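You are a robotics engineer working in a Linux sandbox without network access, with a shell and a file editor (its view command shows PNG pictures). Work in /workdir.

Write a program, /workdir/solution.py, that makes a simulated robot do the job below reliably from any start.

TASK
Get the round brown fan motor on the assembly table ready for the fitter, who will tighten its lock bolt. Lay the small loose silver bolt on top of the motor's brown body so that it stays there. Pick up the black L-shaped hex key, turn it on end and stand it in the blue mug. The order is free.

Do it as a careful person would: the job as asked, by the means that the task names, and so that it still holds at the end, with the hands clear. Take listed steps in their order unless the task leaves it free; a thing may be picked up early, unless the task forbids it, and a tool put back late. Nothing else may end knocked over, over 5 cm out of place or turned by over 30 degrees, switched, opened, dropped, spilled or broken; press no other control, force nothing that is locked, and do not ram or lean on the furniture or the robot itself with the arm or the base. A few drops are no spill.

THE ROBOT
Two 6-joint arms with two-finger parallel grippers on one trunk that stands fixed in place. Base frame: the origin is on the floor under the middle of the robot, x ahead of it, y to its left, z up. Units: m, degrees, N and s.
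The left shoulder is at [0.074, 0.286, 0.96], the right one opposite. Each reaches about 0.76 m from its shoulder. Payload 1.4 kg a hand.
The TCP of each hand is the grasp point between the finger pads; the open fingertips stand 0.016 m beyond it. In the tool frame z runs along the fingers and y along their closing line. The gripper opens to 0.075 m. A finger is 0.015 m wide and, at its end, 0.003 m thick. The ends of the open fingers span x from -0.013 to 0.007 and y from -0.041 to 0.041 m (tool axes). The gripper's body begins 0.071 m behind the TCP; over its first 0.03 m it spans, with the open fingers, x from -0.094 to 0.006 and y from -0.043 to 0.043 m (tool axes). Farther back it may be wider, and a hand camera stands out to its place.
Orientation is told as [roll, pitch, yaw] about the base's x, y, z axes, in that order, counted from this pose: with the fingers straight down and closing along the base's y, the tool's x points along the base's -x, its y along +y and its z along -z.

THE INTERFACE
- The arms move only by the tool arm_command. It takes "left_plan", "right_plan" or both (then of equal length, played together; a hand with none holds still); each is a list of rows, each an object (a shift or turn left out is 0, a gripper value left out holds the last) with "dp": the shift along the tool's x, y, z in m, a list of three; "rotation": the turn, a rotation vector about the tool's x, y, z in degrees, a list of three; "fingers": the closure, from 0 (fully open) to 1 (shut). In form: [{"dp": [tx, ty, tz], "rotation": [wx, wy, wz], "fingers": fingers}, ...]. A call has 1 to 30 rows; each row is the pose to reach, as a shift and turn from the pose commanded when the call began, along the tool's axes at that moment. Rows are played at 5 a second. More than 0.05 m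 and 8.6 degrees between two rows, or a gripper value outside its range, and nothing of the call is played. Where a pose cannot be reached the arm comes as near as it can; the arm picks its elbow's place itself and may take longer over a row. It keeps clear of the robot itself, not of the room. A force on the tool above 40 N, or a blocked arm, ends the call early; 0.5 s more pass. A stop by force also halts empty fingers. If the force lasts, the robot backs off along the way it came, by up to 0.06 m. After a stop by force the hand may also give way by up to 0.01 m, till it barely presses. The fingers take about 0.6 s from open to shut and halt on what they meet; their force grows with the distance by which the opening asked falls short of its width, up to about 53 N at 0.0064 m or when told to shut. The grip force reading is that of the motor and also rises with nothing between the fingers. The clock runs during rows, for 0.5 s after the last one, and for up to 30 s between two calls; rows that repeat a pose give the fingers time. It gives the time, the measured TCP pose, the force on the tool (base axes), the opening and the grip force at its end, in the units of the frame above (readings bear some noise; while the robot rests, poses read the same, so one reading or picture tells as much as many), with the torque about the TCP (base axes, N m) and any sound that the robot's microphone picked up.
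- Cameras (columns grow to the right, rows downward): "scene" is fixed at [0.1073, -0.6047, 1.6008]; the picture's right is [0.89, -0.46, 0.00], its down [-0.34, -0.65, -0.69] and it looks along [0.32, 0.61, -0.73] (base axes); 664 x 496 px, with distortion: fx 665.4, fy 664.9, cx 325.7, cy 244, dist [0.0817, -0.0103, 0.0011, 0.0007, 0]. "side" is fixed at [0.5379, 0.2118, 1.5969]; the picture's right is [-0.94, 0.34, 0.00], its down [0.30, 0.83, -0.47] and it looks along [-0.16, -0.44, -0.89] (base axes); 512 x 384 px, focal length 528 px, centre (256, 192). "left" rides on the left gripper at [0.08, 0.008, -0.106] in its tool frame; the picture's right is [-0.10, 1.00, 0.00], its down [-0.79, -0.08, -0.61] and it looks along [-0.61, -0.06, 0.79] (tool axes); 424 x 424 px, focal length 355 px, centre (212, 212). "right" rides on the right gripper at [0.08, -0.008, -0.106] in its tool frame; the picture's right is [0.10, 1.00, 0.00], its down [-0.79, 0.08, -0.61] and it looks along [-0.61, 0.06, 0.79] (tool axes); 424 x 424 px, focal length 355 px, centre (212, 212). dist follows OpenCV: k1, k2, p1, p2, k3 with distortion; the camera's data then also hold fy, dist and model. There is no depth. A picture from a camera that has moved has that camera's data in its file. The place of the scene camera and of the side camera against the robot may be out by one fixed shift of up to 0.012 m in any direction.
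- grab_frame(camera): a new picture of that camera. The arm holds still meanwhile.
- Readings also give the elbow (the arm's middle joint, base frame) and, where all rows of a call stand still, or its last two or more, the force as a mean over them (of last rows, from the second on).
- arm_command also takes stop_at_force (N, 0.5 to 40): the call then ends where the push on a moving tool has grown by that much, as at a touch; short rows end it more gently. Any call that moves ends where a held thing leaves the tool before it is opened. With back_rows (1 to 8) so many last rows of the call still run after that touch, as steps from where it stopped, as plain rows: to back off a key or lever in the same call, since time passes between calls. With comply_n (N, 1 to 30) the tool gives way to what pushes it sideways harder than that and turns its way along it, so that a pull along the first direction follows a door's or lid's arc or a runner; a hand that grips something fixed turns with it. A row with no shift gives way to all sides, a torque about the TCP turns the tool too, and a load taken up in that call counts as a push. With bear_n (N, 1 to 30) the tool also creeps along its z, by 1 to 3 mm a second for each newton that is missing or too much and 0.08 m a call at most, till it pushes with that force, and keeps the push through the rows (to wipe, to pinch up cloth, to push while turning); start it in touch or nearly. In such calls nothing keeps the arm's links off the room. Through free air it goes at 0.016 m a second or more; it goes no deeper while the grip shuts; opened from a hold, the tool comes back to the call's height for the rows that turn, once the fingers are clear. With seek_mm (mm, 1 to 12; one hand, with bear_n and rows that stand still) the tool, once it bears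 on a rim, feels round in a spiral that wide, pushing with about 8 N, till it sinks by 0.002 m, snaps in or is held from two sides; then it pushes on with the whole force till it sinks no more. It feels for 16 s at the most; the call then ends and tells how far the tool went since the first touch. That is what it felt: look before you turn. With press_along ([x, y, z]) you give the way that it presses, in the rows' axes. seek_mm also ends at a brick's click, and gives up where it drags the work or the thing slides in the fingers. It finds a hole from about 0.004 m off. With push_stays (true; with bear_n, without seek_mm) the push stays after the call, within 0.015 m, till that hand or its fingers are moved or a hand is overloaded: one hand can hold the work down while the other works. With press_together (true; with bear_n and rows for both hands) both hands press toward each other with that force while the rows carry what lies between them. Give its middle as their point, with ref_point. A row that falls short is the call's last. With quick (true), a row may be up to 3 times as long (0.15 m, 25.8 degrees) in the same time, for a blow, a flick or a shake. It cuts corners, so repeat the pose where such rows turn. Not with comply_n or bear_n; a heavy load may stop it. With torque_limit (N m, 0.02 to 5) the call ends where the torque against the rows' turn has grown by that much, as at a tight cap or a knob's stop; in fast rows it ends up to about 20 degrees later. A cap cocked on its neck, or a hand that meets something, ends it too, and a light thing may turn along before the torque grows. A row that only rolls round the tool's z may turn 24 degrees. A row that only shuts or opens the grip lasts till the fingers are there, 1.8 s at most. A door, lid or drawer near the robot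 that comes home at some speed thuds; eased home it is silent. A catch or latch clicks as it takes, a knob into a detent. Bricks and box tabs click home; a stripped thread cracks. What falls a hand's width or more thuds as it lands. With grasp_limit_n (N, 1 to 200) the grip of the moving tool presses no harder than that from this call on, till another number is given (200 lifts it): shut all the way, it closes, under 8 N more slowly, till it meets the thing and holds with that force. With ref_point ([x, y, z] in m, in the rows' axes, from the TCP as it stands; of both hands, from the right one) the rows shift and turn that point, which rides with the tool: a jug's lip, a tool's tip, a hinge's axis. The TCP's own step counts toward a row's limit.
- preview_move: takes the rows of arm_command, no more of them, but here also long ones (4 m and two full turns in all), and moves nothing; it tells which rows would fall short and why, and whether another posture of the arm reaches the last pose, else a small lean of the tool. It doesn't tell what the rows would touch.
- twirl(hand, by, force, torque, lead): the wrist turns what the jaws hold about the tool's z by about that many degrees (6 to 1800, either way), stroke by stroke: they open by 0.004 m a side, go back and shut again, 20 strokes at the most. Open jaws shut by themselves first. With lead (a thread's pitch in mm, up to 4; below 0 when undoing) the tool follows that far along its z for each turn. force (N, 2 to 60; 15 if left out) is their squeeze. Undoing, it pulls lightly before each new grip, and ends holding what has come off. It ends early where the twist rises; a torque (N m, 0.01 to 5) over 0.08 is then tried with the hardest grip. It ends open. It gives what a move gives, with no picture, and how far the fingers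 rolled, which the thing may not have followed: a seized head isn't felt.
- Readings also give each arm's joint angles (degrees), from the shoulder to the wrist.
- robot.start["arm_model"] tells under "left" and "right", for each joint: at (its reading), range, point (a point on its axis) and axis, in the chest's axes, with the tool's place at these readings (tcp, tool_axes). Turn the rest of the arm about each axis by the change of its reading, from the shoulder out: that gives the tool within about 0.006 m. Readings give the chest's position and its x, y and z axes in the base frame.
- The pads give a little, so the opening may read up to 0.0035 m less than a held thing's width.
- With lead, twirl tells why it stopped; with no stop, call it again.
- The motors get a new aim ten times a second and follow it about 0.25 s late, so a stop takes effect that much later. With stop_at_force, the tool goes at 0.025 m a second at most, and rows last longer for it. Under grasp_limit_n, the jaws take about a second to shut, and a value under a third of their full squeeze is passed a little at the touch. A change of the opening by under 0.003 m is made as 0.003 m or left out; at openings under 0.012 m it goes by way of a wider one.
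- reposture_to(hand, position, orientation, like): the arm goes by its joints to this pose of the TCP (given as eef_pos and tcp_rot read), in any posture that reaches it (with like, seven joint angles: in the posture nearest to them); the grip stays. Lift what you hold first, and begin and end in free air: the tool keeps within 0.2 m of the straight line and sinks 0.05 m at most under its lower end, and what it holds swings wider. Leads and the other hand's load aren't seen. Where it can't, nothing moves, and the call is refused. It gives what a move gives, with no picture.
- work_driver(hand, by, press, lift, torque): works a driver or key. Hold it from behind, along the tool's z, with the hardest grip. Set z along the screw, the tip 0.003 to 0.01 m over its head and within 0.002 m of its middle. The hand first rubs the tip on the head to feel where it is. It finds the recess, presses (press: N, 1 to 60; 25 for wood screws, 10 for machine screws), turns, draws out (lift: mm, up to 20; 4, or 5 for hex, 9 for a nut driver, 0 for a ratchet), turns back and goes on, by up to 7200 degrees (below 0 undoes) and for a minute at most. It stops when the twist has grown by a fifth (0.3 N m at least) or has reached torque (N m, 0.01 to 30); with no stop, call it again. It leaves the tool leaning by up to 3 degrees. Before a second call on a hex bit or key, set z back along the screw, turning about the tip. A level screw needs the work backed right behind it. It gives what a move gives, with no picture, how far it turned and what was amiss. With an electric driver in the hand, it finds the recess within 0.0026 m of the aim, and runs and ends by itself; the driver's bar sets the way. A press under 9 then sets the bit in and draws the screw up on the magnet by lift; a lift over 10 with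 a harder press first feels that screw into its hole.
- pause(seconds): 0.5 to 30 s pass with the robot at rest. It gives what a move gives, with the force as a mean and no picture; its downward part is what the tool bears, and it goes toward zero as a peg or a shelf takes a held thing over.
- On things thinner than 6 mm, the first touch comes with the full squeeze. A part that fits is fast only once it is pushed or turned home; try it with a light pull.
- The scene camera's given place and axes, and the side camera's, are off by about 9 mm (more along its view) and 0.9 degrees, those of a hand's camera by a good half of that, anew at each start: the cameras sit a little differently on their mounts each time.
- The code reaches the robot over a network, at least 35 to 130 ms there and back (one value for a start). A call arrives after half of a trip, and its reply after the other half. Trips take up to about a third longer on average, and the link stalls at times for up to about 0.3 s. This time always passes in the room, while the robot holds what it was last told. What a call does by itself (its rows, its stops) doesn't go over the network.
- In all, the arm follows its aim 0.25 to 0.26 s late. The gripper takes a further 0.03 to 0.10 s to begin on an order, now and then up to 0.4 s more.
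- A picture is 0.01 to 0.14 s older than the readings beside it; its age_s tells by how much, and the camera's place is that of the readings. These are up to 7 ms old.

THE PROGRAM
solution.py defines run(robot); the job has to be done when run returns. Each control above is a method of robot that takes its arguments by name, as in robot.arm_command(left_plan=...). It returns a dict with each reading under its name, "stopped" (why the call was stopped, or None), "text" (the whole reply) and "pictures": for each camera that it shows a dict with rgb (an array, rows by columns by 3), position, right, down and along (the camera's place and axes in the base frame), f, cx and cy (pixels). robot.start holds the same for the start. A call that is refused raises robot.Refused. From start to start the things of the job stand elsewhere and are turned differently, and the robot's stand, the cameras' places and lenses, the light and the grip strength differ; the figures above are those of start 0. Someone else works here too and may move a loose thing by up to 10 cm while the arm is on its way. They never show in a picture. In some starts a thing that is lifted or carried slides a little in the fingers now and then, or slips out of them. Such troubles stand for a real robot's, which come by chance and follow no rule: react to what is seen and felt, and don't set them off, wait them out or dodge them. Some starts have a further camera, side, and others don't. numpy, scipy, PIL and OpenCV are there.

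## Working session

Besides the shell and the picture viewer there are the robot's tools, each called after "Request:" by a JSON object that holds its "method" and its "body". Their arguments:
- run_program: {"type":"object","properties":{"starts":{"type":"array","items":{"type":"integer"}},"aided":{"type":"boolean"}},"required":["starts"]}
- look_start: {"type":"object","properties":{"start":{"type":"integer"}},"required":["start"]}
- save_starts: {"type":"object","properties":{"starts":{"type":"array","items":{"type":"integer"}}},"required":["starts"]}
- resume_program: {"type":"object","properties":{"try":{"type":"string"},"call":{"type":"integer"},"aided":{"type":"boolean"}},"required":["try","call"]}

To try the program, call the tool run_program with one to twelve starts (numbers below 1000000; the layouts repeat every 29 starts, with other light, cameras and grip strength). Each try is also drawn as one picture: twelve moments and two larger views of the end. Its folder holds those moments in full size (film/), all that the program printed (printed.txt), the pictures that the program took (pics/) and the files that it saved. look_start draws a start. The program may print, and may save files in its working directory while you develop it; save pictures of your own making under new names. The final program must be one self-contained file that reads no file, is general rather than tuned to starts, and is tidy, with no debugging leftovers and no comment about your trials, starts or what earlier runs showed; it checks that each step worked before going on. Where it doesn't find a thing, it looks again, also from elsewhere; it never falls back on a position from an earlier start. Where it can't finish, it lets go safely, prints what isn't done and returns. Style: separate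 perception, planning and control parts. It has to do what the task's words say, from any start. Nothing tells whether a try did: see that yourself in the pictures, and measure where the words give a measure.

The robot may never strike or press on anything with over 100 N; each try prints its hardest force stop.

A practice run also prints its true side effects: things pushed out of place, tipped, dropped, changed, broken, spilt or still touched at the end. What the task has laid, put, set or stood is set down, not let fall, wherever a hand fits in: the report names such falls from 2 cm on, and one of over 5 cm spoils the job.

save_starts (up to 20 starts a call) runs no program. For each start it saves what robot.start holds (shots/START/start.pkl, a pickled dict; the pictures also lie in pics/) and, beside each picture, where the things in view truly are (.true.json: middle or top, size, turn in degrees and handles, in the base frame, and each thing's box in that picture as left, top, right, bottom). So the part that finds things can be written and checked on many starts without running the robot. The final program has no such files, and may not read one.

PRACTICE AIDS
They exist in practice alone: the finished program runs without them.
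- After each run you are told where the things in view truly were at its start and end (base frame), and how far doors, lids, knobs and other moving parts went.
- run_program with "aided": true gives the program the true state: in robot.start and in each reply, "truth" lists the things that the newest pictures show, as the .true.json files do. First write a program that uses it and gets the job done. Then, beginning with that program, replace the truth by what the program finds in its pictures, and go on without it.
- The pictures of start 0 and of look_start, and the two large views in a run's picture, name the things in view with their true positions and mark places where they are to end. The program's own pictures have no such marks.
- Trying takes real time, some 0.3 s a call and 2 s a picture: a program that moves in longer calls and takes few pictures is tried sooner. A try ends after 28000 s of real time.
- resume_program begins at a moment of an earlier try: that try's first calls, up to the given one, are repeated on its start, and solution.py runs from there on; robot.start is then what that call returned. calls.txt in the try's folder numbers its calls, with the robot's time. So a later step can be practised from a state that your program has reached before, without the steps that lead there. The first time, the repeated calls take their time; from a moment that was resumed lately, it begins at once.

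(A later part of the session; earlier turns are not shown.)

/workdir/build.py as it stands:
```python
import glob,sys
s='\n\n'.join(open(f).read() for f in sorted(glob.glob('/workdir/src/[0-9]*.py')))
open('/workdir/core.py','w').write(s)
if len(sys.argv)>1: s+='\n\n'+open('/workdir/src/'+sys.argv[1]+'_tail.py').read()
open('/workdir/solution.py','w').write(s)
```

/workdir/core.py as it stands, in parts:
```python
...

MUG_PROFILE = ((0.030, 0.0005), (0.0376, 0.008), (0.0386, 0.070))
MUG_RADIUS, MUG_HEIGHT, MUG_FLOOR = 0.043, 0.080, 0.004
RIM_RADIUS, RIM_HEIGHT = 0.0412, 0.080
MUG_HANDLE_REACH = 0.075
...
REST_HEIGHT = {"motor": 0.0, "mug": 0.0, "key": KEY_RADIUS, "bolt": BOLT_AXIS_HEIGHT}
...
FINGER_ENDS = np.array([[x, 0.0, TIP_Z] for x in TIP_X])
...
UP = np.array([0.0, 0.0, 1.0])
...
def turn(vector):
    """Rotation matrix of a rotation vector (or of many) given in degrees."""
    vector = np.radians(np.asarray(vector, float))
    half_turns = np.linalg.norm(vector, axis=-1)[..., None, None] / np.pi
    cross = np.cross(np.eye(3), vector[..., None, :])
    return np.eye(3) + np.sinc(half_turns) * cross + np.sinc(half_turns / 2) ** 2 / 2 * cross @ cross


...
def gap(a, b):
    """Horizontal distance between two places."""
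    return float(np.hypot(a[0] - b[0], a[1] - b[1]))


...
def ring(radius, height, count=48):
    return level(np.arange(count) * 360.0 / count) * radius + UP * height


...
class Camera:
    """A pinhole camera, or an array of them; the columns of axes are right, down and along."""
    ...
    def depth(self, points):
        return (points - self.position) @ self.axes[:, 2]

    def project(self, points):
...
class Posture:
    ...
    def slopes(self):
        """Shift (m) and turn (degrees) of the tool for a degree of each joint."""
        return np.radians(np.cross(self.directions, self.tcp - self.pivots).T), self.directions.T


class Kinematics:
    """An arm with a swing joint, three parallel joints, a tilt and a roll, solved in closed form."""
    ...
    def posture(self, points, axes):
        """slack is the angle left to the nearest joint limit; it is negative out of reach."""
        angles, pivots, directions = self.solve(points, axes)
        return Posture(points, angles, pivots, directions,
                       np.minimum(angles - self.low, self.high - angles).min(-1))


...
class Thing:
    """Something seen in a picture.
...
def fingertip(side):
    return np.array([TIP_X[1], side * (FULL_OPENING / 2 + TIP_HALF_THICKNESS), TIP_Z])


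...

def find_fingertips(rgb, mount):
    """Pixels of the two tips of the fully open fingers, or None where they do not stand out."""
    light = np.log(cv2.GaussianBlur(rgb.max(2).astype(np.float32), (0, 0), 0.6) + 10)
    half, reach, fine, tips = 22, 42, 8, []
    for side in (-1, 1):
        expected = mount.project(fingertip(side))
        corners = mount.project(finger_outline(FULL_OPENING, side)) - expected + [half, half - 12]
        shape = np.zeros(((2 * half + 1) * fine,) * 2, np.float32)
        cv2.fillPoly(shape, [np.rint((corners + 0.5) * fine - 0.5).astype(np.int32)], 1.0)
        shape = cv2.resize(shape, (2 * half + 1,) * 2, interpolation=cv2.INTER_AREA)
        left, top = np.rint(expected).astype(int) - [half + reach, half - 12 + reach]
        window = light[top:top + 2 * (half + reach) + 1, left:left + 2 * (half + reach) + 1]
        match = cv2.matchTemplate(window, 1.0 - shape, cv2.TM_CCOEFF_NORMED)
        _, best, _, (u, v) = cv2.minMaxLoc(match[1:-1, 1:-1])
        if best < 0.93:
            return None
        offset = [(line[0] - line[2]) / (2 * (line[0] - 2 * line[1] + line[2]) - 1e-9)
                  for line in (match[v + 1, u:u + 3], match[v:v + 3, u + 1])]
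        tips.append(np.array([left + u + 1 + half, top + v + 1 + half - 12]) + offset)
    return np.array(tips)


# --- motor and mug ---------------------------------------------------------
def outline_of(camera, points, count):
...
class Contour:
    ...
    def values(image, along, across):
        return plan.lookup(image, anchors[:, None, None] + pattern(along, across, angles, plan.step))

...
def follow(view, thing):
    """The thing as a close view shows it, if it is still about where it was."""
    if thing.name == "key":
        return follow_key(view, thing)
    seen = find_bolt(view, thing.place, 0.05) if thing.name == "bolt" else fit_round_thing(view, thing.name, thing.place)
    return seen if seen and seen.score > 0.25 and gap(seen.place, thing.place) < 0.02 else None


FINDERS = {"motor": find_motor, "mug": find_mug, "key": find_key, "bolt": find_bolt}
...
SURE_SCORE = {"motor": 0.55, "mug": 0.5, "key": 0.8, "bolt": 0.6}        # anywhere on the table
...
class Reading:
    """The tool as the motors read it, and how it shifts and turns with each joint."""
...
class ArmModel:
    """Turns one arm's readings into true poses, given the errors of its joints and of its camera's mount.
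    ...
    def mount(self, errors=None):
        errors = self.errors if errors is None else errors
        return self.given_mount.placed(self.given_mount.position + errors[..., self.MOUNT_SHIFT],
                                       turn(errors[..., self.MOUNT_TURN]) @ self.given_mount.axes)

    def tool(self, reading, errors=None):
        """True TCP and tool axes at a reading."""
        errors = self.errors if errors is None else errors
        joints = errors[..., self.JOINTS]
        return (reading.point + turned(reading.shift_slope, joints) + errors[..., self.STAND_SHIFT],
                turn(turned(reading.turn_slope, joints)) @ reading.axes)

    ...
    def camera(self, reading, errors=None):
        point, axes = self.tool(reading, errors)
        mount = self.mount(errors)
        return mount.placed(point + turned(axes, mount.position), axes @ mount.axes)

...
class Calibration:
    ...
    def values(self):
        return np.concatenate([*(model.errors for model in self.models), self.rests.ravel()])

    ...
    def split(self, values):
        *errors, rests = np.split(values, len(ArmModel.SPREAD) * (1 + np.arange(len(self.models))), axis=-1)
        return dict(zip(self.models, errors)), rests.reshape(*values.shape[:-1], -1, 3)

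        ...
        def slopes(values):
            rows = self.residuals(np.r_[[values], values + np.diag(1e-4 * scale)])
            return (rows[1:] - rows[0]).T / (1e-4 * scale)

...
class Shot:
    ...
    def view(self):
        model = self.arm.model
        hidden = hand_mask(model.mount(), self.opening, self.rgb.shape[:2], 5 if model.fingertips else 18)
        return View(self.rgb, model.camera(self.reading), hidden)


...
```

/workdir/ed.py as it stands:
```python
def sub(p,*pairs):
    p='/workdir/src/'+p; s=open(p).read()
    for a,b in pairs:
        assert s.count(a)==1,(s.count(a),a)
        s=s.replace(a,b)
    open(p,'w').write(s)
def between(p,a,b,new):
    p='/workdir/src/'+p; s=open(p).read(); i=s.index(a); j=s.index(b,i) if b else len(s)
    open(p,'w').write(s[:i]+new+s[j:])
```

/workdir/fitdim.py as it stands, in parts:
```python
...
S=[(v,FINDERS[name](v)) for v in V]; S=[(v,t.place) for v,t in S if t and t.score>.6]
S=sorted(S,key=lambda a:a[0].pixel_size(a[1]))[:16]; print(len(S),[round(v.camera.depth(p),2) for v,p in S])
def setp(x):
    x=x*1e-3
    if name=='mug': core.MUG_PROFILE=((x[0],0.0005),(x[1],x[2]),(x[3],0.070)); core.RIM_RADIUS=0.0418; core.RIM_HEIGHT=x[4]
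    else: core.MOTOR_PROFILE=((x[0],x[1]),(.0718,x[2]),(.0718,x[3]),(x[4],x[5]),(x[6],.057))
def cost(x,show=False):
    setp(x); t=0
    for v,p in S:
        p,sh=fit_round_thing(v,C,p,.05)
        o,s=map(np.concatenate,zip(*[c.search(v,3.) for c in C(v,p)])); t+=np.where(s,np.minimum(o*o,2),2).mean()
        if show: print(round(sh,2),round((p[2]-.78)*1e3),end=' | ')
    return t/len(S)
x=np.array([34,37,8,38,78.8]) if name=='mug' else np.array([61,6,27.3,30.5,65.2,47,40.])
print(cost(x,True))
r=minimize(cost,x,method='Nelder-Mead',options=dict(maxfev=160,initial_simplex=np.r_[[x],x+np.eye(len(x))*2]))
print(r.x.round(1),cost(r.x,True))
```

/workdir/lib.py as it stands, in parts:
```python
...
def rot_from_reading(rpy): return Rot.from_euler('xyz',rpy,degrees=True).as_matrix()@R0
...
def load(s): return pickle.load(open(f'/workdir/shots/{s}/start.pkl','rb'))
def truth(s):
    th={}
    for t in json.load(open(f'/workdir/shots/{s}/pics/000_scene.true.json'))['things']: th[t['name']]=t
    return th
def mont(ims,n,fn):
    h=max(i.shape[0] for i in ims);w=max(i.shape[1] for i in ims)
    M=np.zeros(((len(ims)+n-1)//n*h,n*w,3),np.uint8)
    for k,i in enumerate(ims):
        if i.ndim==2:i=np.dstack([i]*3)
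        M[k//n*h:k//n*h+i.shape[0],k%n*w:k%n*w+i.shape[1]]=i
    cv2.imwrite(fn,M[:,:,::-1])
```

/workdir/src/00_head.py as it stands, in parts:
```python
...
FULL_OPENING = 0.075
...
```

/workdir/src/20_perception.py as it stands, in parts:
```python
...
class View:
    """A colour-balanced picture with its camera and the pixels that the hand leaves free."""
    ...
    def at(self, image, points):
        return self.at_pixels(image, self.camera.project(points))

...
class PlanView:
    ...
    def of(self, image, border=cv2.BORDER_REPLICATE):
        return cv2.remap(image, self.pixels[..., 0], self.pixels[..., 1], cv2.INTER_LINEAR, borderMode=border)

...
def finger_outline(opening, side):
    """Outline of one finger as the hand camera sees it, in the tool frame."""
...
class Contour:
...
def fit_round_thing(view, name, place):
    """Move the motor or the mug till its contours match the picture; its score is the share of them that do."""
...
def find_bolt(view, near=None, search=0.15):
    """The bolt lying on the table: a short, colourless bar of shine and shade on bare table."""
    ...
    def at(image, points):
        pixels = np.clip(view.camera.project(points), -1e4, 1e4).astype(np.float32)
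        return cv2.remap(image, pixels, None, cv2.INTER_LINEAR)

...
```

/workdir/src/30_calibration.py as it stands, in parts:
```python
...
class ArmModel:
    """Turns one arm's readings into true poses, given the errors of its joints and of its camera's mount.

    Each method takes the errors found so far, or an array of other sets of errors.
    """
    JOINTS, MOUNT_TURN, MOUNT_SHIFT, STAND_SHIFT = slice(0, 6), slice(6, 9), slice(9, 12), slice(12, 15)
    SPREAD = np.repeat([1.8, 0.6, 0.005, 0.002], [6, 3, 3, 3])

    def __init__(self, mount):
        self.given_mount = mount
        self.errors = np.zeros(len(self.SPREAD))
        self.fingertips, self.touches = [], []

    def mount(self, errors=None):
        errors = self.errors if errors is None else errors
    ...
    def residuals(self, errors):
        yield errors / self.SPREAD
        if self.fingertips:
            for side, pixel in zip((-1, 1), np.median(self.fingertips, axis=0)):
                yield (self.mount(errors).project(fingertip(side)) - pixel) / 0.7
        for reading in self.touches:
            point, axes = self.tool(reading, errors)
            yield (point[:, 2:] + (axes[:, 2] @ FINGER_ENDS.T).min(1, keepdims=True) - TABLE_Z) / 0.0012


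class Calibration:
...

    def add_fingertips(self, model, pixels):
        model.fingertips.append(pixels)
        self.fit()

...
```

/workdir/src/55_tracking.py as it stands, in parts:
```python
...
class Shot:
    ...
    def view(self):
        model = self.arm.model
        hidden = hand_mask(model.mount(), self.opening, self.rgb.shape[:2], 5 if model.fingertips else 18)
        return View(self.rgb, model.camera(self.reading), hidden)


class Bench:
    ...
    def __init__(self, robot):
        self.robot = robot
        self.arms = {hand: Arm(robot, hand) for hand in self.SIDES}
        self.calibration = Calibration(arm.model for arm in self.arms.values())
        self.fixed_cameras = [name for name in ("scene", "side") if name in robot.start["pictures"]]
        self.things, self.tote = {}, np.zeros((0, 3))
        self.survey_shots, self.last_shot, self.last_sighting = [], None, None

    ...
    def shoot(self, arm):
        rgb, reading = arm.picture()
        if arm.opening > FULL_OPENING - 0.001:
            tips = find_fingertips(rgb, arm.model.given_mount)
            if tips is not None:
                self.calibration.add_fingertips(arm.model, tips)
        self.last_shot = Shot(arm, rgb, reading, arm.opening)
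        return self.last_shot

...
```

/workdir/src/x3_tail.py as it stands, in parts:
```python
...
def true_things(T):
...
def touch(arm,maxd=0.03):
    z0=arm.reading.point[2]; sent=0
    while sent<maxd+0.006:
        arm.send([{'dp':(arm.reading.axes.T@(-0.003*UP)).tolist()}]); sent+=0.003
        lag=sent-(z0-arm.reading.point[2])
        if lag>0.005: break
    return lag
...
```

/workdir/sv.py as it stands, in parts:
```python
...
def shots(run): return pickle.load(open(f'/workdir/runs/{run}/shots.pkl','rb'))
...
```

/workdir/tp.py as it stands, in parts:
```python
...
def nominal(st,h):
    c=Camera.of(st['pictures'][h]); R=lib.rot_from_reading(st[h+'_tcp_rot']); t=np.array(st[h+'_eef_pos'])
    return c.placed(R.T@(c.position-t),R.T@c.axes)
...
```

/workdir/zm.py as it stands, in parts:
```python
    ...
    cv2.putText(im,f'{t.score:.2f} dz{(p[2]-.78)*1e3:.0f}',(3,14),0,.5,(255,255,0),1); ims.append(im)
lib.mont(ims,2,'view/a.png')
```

```bash
cd /workdir && cat > ds.py <<'E'
"survey data set: layout -> run"
import glob,pickle,lib,tp,sv
from core import *
RUN={int(d.split('start')[1])%29:d[5:] for d in glob.glob('runs/01[234]_start*')}
def found(l): return pickle.load(open(f'runs/{RUN[l]}/things.pkl','rb'))
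def true(l):
    T={}
    for d in sv.shots(RUN[l]): T.update(d['truth'])
    T.update(tp.true_things(lib.truth(l)))
    return {n:Thing(n,np.r_[p[:2],.78+REST_HEIGHT[n]],h,-1) for n,(p,h) in T.items()}
if __name__=='__main__':
    for l in range(29):
        f=found(l); T=true(l); s=f'{l:2d} '
        for n in('motor','mug','key','bolt'):
            s+=f' {n} '+(f'{gap(f["things"][n][0],T[n].place)*1e3:3.0f}' if n in f['things'] else '---')
        t=f['tote']; print(s,' post',f['things'].get('post',[np.zeros(3)])[0][:2].round(3),open(f'runs/{RUN[l]}/trace.txt').readline().split()[-1],'tote',len(t),t[:,1].max().round(2) if len(t) else '','side',f['things'].get('key',[0,0,0])[2])
E
python3 ds.py
```

```text
 0  motor   1 mug  20 key   2 bolt   6  post [0.588 0.26 ] s0.83 tote 0  side -1
 1  motor   3 mug  44 key  26 bolt   2  post [0.524 0.264] s0.79 tote 1 -0.57 side -1
 2  motor   2 mug  15 key  10 bolt   1  post [0.584 0.312] s0.81 tote 151 -0.45 side -1
 3  motor   9 mug  13 key  11 bolt   5  post [0.576 0.216] s0.80 tote 134 -0.48 side -1
 4  motor   8 mug  27 key   7 bolt   6  post [0.572 0.268] s0.80 tote 2 -0.6 side -1
 5  motor   5 mug  16 key   7 bolt  44  post [0.656 0.312] s0.85 tote 75 -0.45 side -1
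 6  motor   8 mug  14 key   4 bolt  75  post [0.652 0.324] s0.78 tote 351 -0.36 side -1
 7  motor  11 mug  25 key   9 bolt  13  post [0.632 0.224] s0.64 tote 152 -0.45 side -1
 8  motor  12 mug  12 key   7 bolt  14  post [0.596 0.26 ] s0.82 tote 1 -0.62 side -1
 9  motor   7 mug  25 key   7 bolt   5  post [0.572 0.268] s0.86 tote 3 -0.6 side -1
10  motor   6 mug  28 key   9 bolt   5  post [0.632 0.272] s0.85 tote 3 -0.59 side -1
11  motor   8 mug  18 key  18 bolt  15  post [0.576 0.22 ] s0.75 tote 13 -0.53 side -1
12  motor   7 mug  23 key  15 bolt   4  post [0.536 0.216] s0.77 tote 0  side -1
13  motor  12 mug   8 key  10 bolt 287  post [0.556 0.264] s0.79 tote 250 -0.45 side -1
14  motor  11 mug  28 key  15 bolt 430  post [0.528 0.268] s0.91 tote 178 -0.44 side -1
15  motor  12 mug  24 key  14 bolt   8  post [0.52  0.272] s0.62 tote 9 -0.59 side -1
16  motor   4 mug  23 key   5 bolt  40  post [0.648 0.268] s0.94 tote 212 -0.44 side -1
17  motor  15 mug  30 key  16 bolt  11  post [0.584 0.276] s0.90 tote 257 -0.44 side -1
18  motor  12 mug  14 key  14 bolt   6  post [0.564 0.26 ] s0.71 tote 121 -0.47 side -1
19  motor  12 mug  27 key  16 bolt 443  post [0.62  0.268] s0.58 tote 123 -0.47 side -1
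20  motor  25 mug  41 key  27 bolt 287  post [0.572 0.196] s0.66 tote 109 -0.48 side -1
21  motor  10 mug  24 key  25 bolt  13  post [0.492 0.308] s0.61 tote 135 -0.39 side -1
22  motor   6 mug  24 key  11 bolt   6  post [0.584 0.272] s0.54 tote 237 -0.45 side -1
23  motor   5 mug  23 key  13 bolt   5  post [0.524 0.264] s0.79 tote 7 -0.59 side -1
24  motor   8 mug  51 key  38 bolt  27  post [0.536 0.244] s0.41 tote 192 -0.47 side -1
25  motor  16 mug  38 key  23 bolt 615  post [0.636 0.232] s0.83 tote 180 -0.48 side -1
26  motor   5 mug  20 key   6 bolt   7  post [0.6   0.324] s0.89 tote 282 -0.41 side -1
27  motor   8 mug  24 key  11 bolt   9  post [0.576 0.264] s0.76 tote 83 -0.47 side -1
28  motor  11 mug  27 key  14 bolt   4  post [0.576 0.32 ] s0.85 tote 4 -0.56 side -1
```

```bash
cd /workdir && cat > sag.py <<'E'
"collect sightings with truth per run and arm -> sag.pkl"
import glob,pickle,sys,os,lib,tp,sv
from core import *
D=pickle.load(open('sag.pkl','rb')) if os.path.exists('sag.pkl') else {}
for run in sorted(sum((glob.glob(f'runs/{p}_start*') for p in sys.argv[1:]),[])):
    run=run[5:]; log=pickle.load(open(f'runs/{run}/log.pkl','rb')); st=log[0][2]
    T0={k:v for k,v in tp.true_things(lib.truth(int(run.split('start')[1])%29)).items()}
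    for h in('left','right'):
        kin=Kinematics(st,h); mount=tp.nominal(st,h); S=[]; tips=[]; touch=[]
        for d in sv.shots(run):
            if d['hand']!=h or d['name']=='feel': continue
            if d['opening']>.074:
                t=find_fingertips(d['rgb'],mount)
                if t is not None: tips.append(t)
            v=sv.view(d); T={**T0,**d['truth']}
            for n in(('motor','mug','key') if d['name']=='survey' else [d['name']] if d['name'] in FINDERS else []):
                t=FINDERS[n](v) if d['name']=='survey' else d['found'] and (follow(v,Thing(n,d['found'][0],d['found'][1],-1)))
                if t and t.score>SURE_SCORE[n] and gap(t.place,T[n][0])<.07: S.append((d['read'],n,t.marks,t.distance,T[n]))
        for n,k,o in log[1:]:
            if 'bear_n' in k and h+'_plan' in k and (o[h+'_gripper_width']>.05 or .02<o[h+'_gripper_width']<.03):
                touch.append((np.array(o[h+'_eef_pos']),lib.rot_from_reading(o[h+'_tcp_rot'])))
        D[run,h]=dict(kin=kin,mount=mount,S=S,tips=tips,touch=touch)
pickle.dump(D,open('sag.pkl','wb')); print(len(D),sum(len(d['S']) for d in D.values()),sum(len(d['tips'])>0 for d in D.values()))
E
cat > sag2.py <<'E'
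import pickle,sys
from core import *
D=pickle.load(open('sag.pkl','rb'))
names=[f'c{j}' for j in range(6)]+[f'g{j}' for j in range(1,6)]+['e1','e2']+['mt0','mt1','mt2','ms0','ms1','ms2','smotor','smug']
def feats(kin,p,R):
    po=kin.posture(p,R); com=p+R@[-.03,0,-.11]
    lev=lambda q:-np.cross(po.directions,q-po.pivots)[:,2]
    F=np.zeros((6,13)); F[:,:6]=np.eye(6); F[1:,6:11]=np.diag(lev(com)[1:]); F[1,11]=lev(po.pivots[2])[1]; F[2,12]=lev(po.pivots[3])[2]
    return Reading(p,R,*po.slopes()),F
def res(d,X):
    e,c=X[:,:15],X[:,15:]; m=ArmModel(d['mount']); out=[e/SP]
    def E(F): x=e.copy(); x[:,:6]+=c[:,:13]@F.T; x[:,6:12]+=c[:,13:19]; return x
    if d['tips']:
        for s,px in zip((-1,1),np.median(d['tips'],0)): out.append((m.mount(E(np.zeros((6,13)))).project(fingertip(s))-px)/.7)
    for r,F in d['tF']:
        p,a=m.tool(r,E(F)); out.append((p[:,2:]+(a[:,2]@FINGER_ENDS.T).min(1,keepdims=True)-.78)/.0012)
    for (r,F),(_,n,marks,dist,(pl,h)) in zip(d['sF'],d['S']):
        cam=m.camera(r,E(F)); pl=np.r_[pl[:2],.78+REST_HEIGHT[n]]
        M=[pl+turn(UP*(h or 0))@o for o,_ in marks]
        out+=[(cam.project(a)-px)/2 for a,(_,px) in zip(M,marks)]
        if dist: out.append((np.linalg.norm(M[0]-cam.position,axis=1,keepdims=True)/dist-1-c[:,19+(n=='mug'),None])/.015)
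    return np.concatenate(out,1)
SP=ArmModel.SPREAD.copy()
for d in D.values():
    d['tF']=[feats(d['kin'],*t) for t in d['touch']]; d['sF']=[feats(d['kin'],*s[0]) for s in d['S']]
sc=np.r_[np.ones(6),np.ones(7)*10,np.ones(3),np.ones(3)*.005,.02,.02]
def solve(use):
    c=np.zeros(21); use=np.array([n in use for n in names])
    for d in D.values(): d['e']=np.zeros(15)
    h=1e-4*np.r_[SP,sc]
    for it in range(7):
        A=np.diag(1/(3*sc)**2); b=-A@c; tot=0; keep=[]; n=0
        for d in D.values():
            x=np.r_[d['e'],c]; R=res(d,np.r_[[x],x+np.diag(h)]); r=R[0]; J=(R[1:]-r).T/h
            w=1/np.sqrt(1+(r/3)**2); w[:15]=1; tot+=np.sum(9*np.log1p((r/3)**2)); n+=len(r)-15
            Je,Jc,r=J[:,:15]*w[:,None],J[:,15:]*w[:,None]*use,r*w
            pi=np.linalg.pinv(Je); P=np.eye(len(r))-Je@pi; A+=Jc.T@P@Jc; b-=Jc.T@P@r; keep.append((d,pi,Jc,r))
        dc=np.linalg.solve(A,b); c+=dc
        for d,pi,Jc,r in keep: d['e']=d['e']-pi@(r+Jc@dc)
    sd=np.sqrt(np.diag(np.linalg.inv(A)))
    print(f'cost {tot:.0f} of {n}',' '.join(f'{a}={v:.3g}±{s:.1g}' for a,v,s,u in zip(names,c,sd,use) if u))
    print('   rms e',np.sqrt(np.mean([d['e']**2 for d in D.values()],0)).round(4).tolist())
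if __name__=='__main__':
    solve([]); solve(names[:6]+names[-2:]); solve(names[6:11]+names[-2:]); solve(names[6:13]+names[13:]); solve(names)
E
python3 sag.py 010 012 013 014 && python3 sag2.py
```

```text
70 329 56
cost 1490 of 1243 
   rms e [0.665, 0.6857, 0.6679, 1.2484, 0.9688, 1.7637, 0.2682, 0.4182, 0.3077, 0.0042, 0.0027, 0.0042, 0.0018, 0.0007, 0.0005]
cost 801 of 1243 c0=-0.256±0.3 c1=0.557±0.3 c2=-1.03±0.4 c3=0.995±0.3 c4=0.481±0.3 c5=0.418±0.3 smotor=-0.00192±0.002 smug=0.0452±0.002
   rms e [0.6276, 0.6329, 0.7057, 1.2709, 0.9203, 1.7476, 0.266, 0.3744, 0.3205, 0.0042, 0.0026, 0.0041, 0.0017, 0.0005, 0.0005]
cost 773 of 1243 g1=1.84±0.3 g2=-1.87±1 g3=5.3±2 g4=9.75±3 g5=-8.17±3e+01 smotor=-0.00132±0.002 smug=0.0466±0.002
   rms e [0.6645, 0.7538, 0.7217, 1.3476, 1.0731, 1.7589, 0.2589, 0.3604, 0.3147, 0.0041, 0.0026, 0.0041, 0.0016, 0.0005, 0.0005]
cost 739 of 1243 g1=-0.646±1 g2=2.75±4 g3=2.54±4 g4=17.2±3 g5=-8.05±3e+01 e1=3.05±2 e2=-2.34±3 mt0=-0.0175±0.1 mt1=-0.923±0.2 mt2=-0.031±0.1 ms0=0.00209±0.0008 ms1=0.000226±0.0008 ms2=0.00156±0.0007 smotor=-0.00175±0.002 smug=0.0458±0.002
   rms e [0.7315, 0.678, 0.7329, 1.2666, 1.122, 1.7583, 0.2533, 0.291, 0.3128, 0.0041, 0.0026, 0.004, 0.0015, 0.0005, 0.0004]
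cost 720 of 1243 c0=-0.539±0.3 c1=-1.08±0.9 c2=2.77±1 c3=0.378±0.4 c4=0.748±0.3 c5=0.115±0.3 g1=4.45±3 g2=-7.62±6 g3=10.6±6 g4=18.9±3 g5=-8±3e+01 e1=-2.59±4 e2=-3.1±5 mt0=-0.0298±0.1 mt1=-1±0.2 mt2=-0.0445±0.1 ms0=0.00226±0.0008 ms1=0.000192±0.0008 ms2=0.00169±0.0007 smotor=-0.00175±0.002 smug=0.0464±0.002
   rms e [0.6291, 0.6584, 0.6985, 1.2158, 0.9364, 1.7682, 0.2517, 0.2998, 0.3145, 0.0041, 0.0026, 0.004, 0.0015, 0.0005, 0.0004]
```

```bash
cd /workdir && python3 - <<'E'
from ed import *
sub('00_head.py',("((0.030, 0.0005), (0.0376, 0.008), (0.0386, 0.070))","((0.0314, -0.001), (0.0393, 0.007), (0.0404, 0.070))"),("0.0412, 0.080","0.0431, 0.082"))
E
python3 build.py dev; rm sag.pkl; python3 sag.py 010 012 013 014
sed -i "s/'smotor','smug'\]/'smotor','smug','zmotor','zmug']/; s/\.005,\.02,\.02\]/.005,.02,.02,.005,.005]/; s/np.zeros(21)/np.zeros(23)/; s/M=\[pl+turn(UP\*(h or 0))@o for o,_ in marks\]/M=[pl+turn(UP*(h or 0))@o+(c[:,21+(n=='mug'),None]*UP if dist else 0) for o,_ in marks]/; s/^SP=.*/SP=np.r_[.9,.9,.9,1.6,1.5,2.2,[.45]*3,[.0045]*3,[.002]*3]/" sag2.py
sed -i '$d' sag2.py; echo "    solve([]); solve(names[-4:]); solve(['g1','g3','g4']+names[-4:]); solve(['g1','g3','g4','mt1','ms0','ms2']+names[-4:])" >> sag2.py; python3 sag2.py
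cat > ft.py <<'E'
import glob,pickle,sv,tp,core,lib,cv2
from core import *
src=open('core.py').read(); a=src.index('def find_fingertips'); b=src.index('# --- motor and mug')
B=[]; exec(src[a:b].replace('        if best < 0.93:\n            return None\n','        B.append(best)\n').replace('def find_fingertips','def ft'))
rows=[]; ims=[]
for run in sorted(glob.glob('runs/01[0234]_start*')):
    st=pickle.load(open(run+'/log.pkl','rb'))[0][2]
    for h in('left','right'):
        m=tp.nominal(st,h); S=[d for d in sv.shots(run[5:]) if d['hand']==h and d['opening']>.074]; T=[];Q=[]
        for d in S: B.clear(); T.append(ft(d['rgb'],m)); Q.append(list(B))
        T,Q=np.array(T),np.array(Q)
        for k in(0,1):
            ref=T[np.argmax(Q[:,k]),k]
            for t,q in zip(T[:,k],Q[:,k]):
                if q<Q[:,k].max() and Q[:,k].max()>.93: rows.append((q,np.linalg.norm(t-ref)))
        if Q.min(1).max()<.93:
            print(run[5:],h,Q.max(0).round(2),end='; '); i=np.argmax(Q.min(1)); im=S[i]['rgb'].copy()
            for u in T[i]: cv2.circle(im,tuple(np.rint(u).astype(int)),2,(255,0,0),-1)
            ims.append(im[120:270,80:380])
rows=np.array(rows); print()
for lo,hi in((0,.6),(.6,.7),(.7,.8),(.8,.85),(.85,.9),(.9,.93),(.93,1)):
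    e=rows[(rows[:,0]>=lo)&(rows[:,0]<hi),1]; print(lo,hi,len(e),np.percentile(e,[50,90,100]).round(1) if len(e) else '')
lib.mont(ims[:16],4,'view/a.png')
E
python3 ft.py
```

```text
70 329 56
cost 963 of 1243 
   rms e [0.4826, 0.4337, 0.4291, 1.2918, 0.979, 1.9195, 0.2017, 0.2623, 0.2487, 0.0042, 0.0027, 0.0041, 0.0019, 0.0006, 0.0006]
cost 885 of 1243 smotor=-0.0034±0.002 smug=0.00477±0.002 zmotor=-0.00062±0.0005 zmug=-0.00381±0.0005
   rms e [0.4636, 0.4345, 0.4008, 1.2738, 0.9418, 1.912, 0.2032, 0.2466, 0.2441, 0.0041, 0.0027, 0.004, 0.0019, 0.0006, 0.0006]
cost 844 of 1243 g1=1.45±0.3 g3=4.02±0.9 g4=8.52±3 smotor=-0.00246±0.002 smug=0.00614±0.002 zmotor=-0.00162±0.0005 zmug=-0.00445±0.0005
   rms e [0.4706, 0.4537, 0.4112, 1.2771, 0.9833, 1.9104, 0.2068, 0.2385, 0.2421, 0.0039, 0.0027, 0.004, 0.0018, 0.0005, 0.0006]
cost 826 of 1243 g1=1.46±0.3 g3=4.14±0.9 g4=14.4±3 mt1=-0.694±0.1 ms0=0.00157±0.0007 ms2=0.00122±0.0006 smotor=-0.00331±0.002 smug=0.00535±0.002 zmotor=-0.00128±0.0005 zmug=-0.00382±0.0005
   rms e [0.4889, 0.4463, 0.4054, 1.2697, 1.0061, 1.9043, 0.2074, 0.211, 0.2421, 0.004, 0.0027, 0.004, 0.0018, 0.0005, 0.0005]
010_start13 left [0.97 0.97]; 010_start3 left [0.89 0.97]; 012_start116 right [0.98 0.87]; 012_start121 right [0.98 0.98]; 012_start122 right [0.93 0.94]; 012_start125 right [0.96 0.97]; 013_start129 left [0.97 0.84]; 013_start130 right [0.97 0.85]; 013_start131 left [0.98 0.98]; 014_start136 left [0.98 0.95]; 014_start136 right [0.97 0.98]; 014_start138 right [0.97 0.96]; 014_start140 right [0.98 0.98]; 014_start143 right [0.97 0.98]; 
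0 0.6 6 [43.1 57.9 60.4]
0.6 0.7 21 [19.1 51.  61. ]
0.7 0.8 41 [ 2.5 30.5 56.5]
0.8 0.85 30 [ 0.9 26.4 35.6]
0.85 0.9 57 [ 0.6 27.2 44.2]
0.9 0.93 50 [0.5 1.3 3.8]
0.93 1 193 [0.2 0.9 1.5]
```

View /workdir/view/a.png

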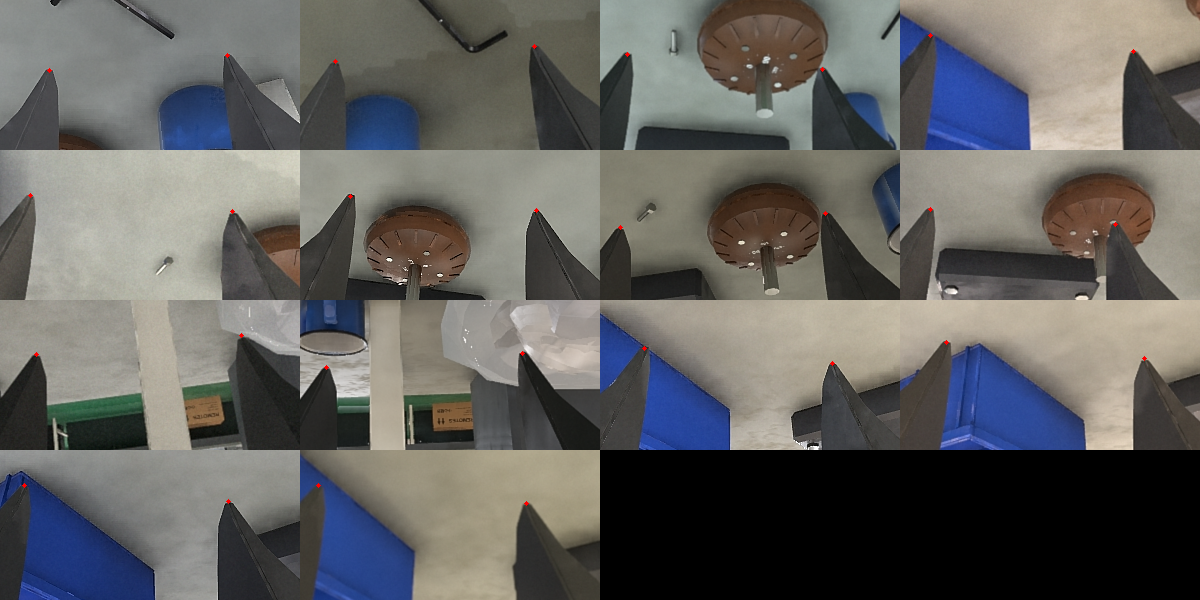

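```bash
cd /workdir && python3 - <<'E'
from ed import *
sub('00_head.py',("((0.0314, -0.001), (0.0393, 0.007), (0.0404, 0.070))","((0.0365, 0.0), (0.0398, 0.005), (0.0404, 0.066))"),("0.0431, 0.082","0.0431, 0.0785"))
between('20_perception.py','def find_fingertips','# --- motor and mug','''def find_fingertip(rgb, mount, side):
    """Pixel of the tip of a fully open finger, or None where it does not stand out."""
    light = np.log(cv2.GaussianBlur(rgb.max(2).astype(np.float32), (0, 0), 0.6) + 10)
    size, apex, reach, fine = 45, np.array([22, 10]), 42, 8
    expected = mount.project(fingertip(side))
    corners = mount.project(finger_outline(FULL_OPENING, side)) - expected + apex
    shape = np.zeros((size * fine, size * fine), np.float32)
    cv2.fillPoly(shape, [np.rint((corners + 0.5) * fine - 0.5).astype(np.int32)], 1.0)
    shape = cv2.resize(shape, (size, size), interpolation=cv2.INTER_AREA)
    left, top = np.maximum(np.rint(expected).astype(int) - apex - reach, 0)
    match = cv2.matchTemplate(light[top:top + size + 2 * reach, left:left + size + 2 * reach], 1.0 - shape,
                              cv2.TM_CCOEFF_NORMED)
    _, best, _, (u, v) = cv2.minMaxLoc(match[1:-1, 1:-1])
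    if best < 0.91:
        return None
    nudge = [(line[0] - line[2]) / (2 * (line[0] - 2 * line[1] + line[2]) - 1e-9)
             for line in (match[v + 1, u:u + 3], match[v:v + 3, u + 1])]
    return np.array([left + u + 1, top + v + 1]) + apex + nudge


''')
sub('30_calibration.py',("np.repeat([1.8, 0.6, 0.005, 0.002], [6, 3, 3, 3])","np.repeat([0.8, 1.6, 2.4, 0.5, 0.005, 0.002], [3, 2, 1, 3, 3, 3])"),
("self.fingertips, self.touches = [], []","self.fingertips, self.touches = {}, []"),
('''        if self.fingertips:
            for side, pixel in zip((-1, 1), np.median(self.fingertips, axis=0)):
                yield (self.mount(errors).project(fingertip(side)) - pixel) / 0.7
''','''        for side, pixels in self.fingertips.items():
            yield (self.mount(errors).project(fingertip(side)) - np.median(pixels, axis=0)) / 0.7
'''),
('''    def add_fingertips(self, model, pixels):
        model.fingertips.append(pixels)
''','''    def add_fingertip(self, model, side, pixel):
        model.fingertips.setdefault(side, []).append(pixel)
'''))
sub('55_tracking.py',('''        if arm.opening > FULL_OPENING - 0.001:
            tips = find_fingertips(rgb, arm.model.given_mount)
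            if tips is not None:
                self.calibration.add_fingertips(arm.model, tips)
''','''        for side in (-1, 1) if arm.opening > FULL_OPENING - 0.001 else ():
            pixel = find_fingertip(rgb, arm.model.given_mount, side)
            if pixel is not None:
                self.calibration.add_fingertip(arm.model, side, pixel)
'''),("5 if model.fingertips else 18","5 if len(model.fingertips) == 2 else 18"))
s=open('fitdim.py').read()
s=s.replace("core.MUG_PROFILE=((x[0],0.0005),(x[1],x[2]),(x[3],0.070)); core.RIM_RADIUS=0.0418; core.RIM_HEIGHT=x[4]","core.MUG_PROFILE=((x[0],0.0),(x[1],x[2]),(x[3],0.068))").replace("[34,37,8,38,78.8]","[36.5,39.8,5,40.4]").replace("p,sh=fit_round_thing(v,C,p,.05)","f=fit_round_thing(v,name,p); p,sh=f.place,f.score").replace("o,s=map(np.concatenate","o,s,_=map(np.concatenate").replace("[round(v.camera.depth(p),2) for v,p in S]","''").replace("maxfev=160","maxfev=90")
open('fitdim.py','w').write(s)
s=open('tp.py').read(); s=s[:s.index("  k=0\n")]; open('tp.py','w').write(s)
E
python3 build.py dev; python3 fitdim.py mug 009_start2 009_start4 009_start5 010_start0 010_start13 010_start26
cat > bf.py <<'E'
"bolt finder on all survey shots + fixed cameras: montage of false ones"
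from ds import *
ims=[]; miss=[]; ok=[]; none=[]
for l in range(29):
    T=true(l)['bolt']; st=pickle.load(open(f'runs/{RUN[l]}/log.pkl','rb'))[0][2]; hit=0
    V=[(sv.view(d),d['rgb'],d['hand'][0]+str(i)) for i,d in enumerate(sv.shots(RUN[l]))]+[(View(p['rgb'],Camera.of(p)),p['rgb'],c[:2]) for c,p in st['pictures'].items() if c in('scene','side')]
    for v,rgb,n in V:
        t=find_bolt(v); vis=v.at(v.free,T.place+ring(.025,0,8)).min()>.99
        if t and gap(t.place,T.place)<.04: ok.append(t.score); hit+=t.score>.6 and n[0]!='s'; continue
        if vis and n[0]!='s': miss.append(f'{l}{n}')
        if t and t.score>.45:
            u=v.camera.project(t.place); im=cv2.getRectSubPix(rgb,(70,70),tuple(map(float,u))); im=cv2.resize(im,(140,140)); cv2.putText(im,f'{l}{n} {t.score:.2f} {t.place[0]:.2f}',(2,12),0,.4,(255,255,0),1); ims.append(im)
    if not hit: none.append(l)
print('ok',len(ok),np.percentile(ok,[5,20,50]).round(2),'miss',miss,'no hand hit',none,'false',len(ims))
if ims: lib.mont(ims[:36],9,'view/a.png')
E
python3 bf.py
```

```text
16 
0.78 -3 | 0.88 -2 | 0.82 -4 | 0.78 -4 | 0.9 -2 | 0.96 -1 | 0.88 -1 | 0.84 -4 | 0.88 -2 | 0.67 -3 | 0.99 -1 | 0.84 -4 | 0.98 -3 | 0.9 -3 | 0.96 -4 | 1.0 -1 | 0.7196986464071418
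0.77 -3 | 0.88 -1 | 0.83 -4 | 0.8 -4 | 0.9 -2 | 0.97 -2 | 0.87 -2 | 0.84 -4 | 0.88 -2 | 0.68 -2 | 0.99 -1 | 0.83 -4 | 0.98 -4 | 0.94 -3 | 0.98 -5 | 0.99 -2 | [36.6 39.9  3.6 40.1] 0.6828187029702192
ok 87 [0.53 0.78 0.93] miss ['5r4', '5r5', '6r5', '14r5', '16r5', '20l3', '21r5', '22l3', '26r4'] no hand hit [5, 14, 19, 24] false 128
```

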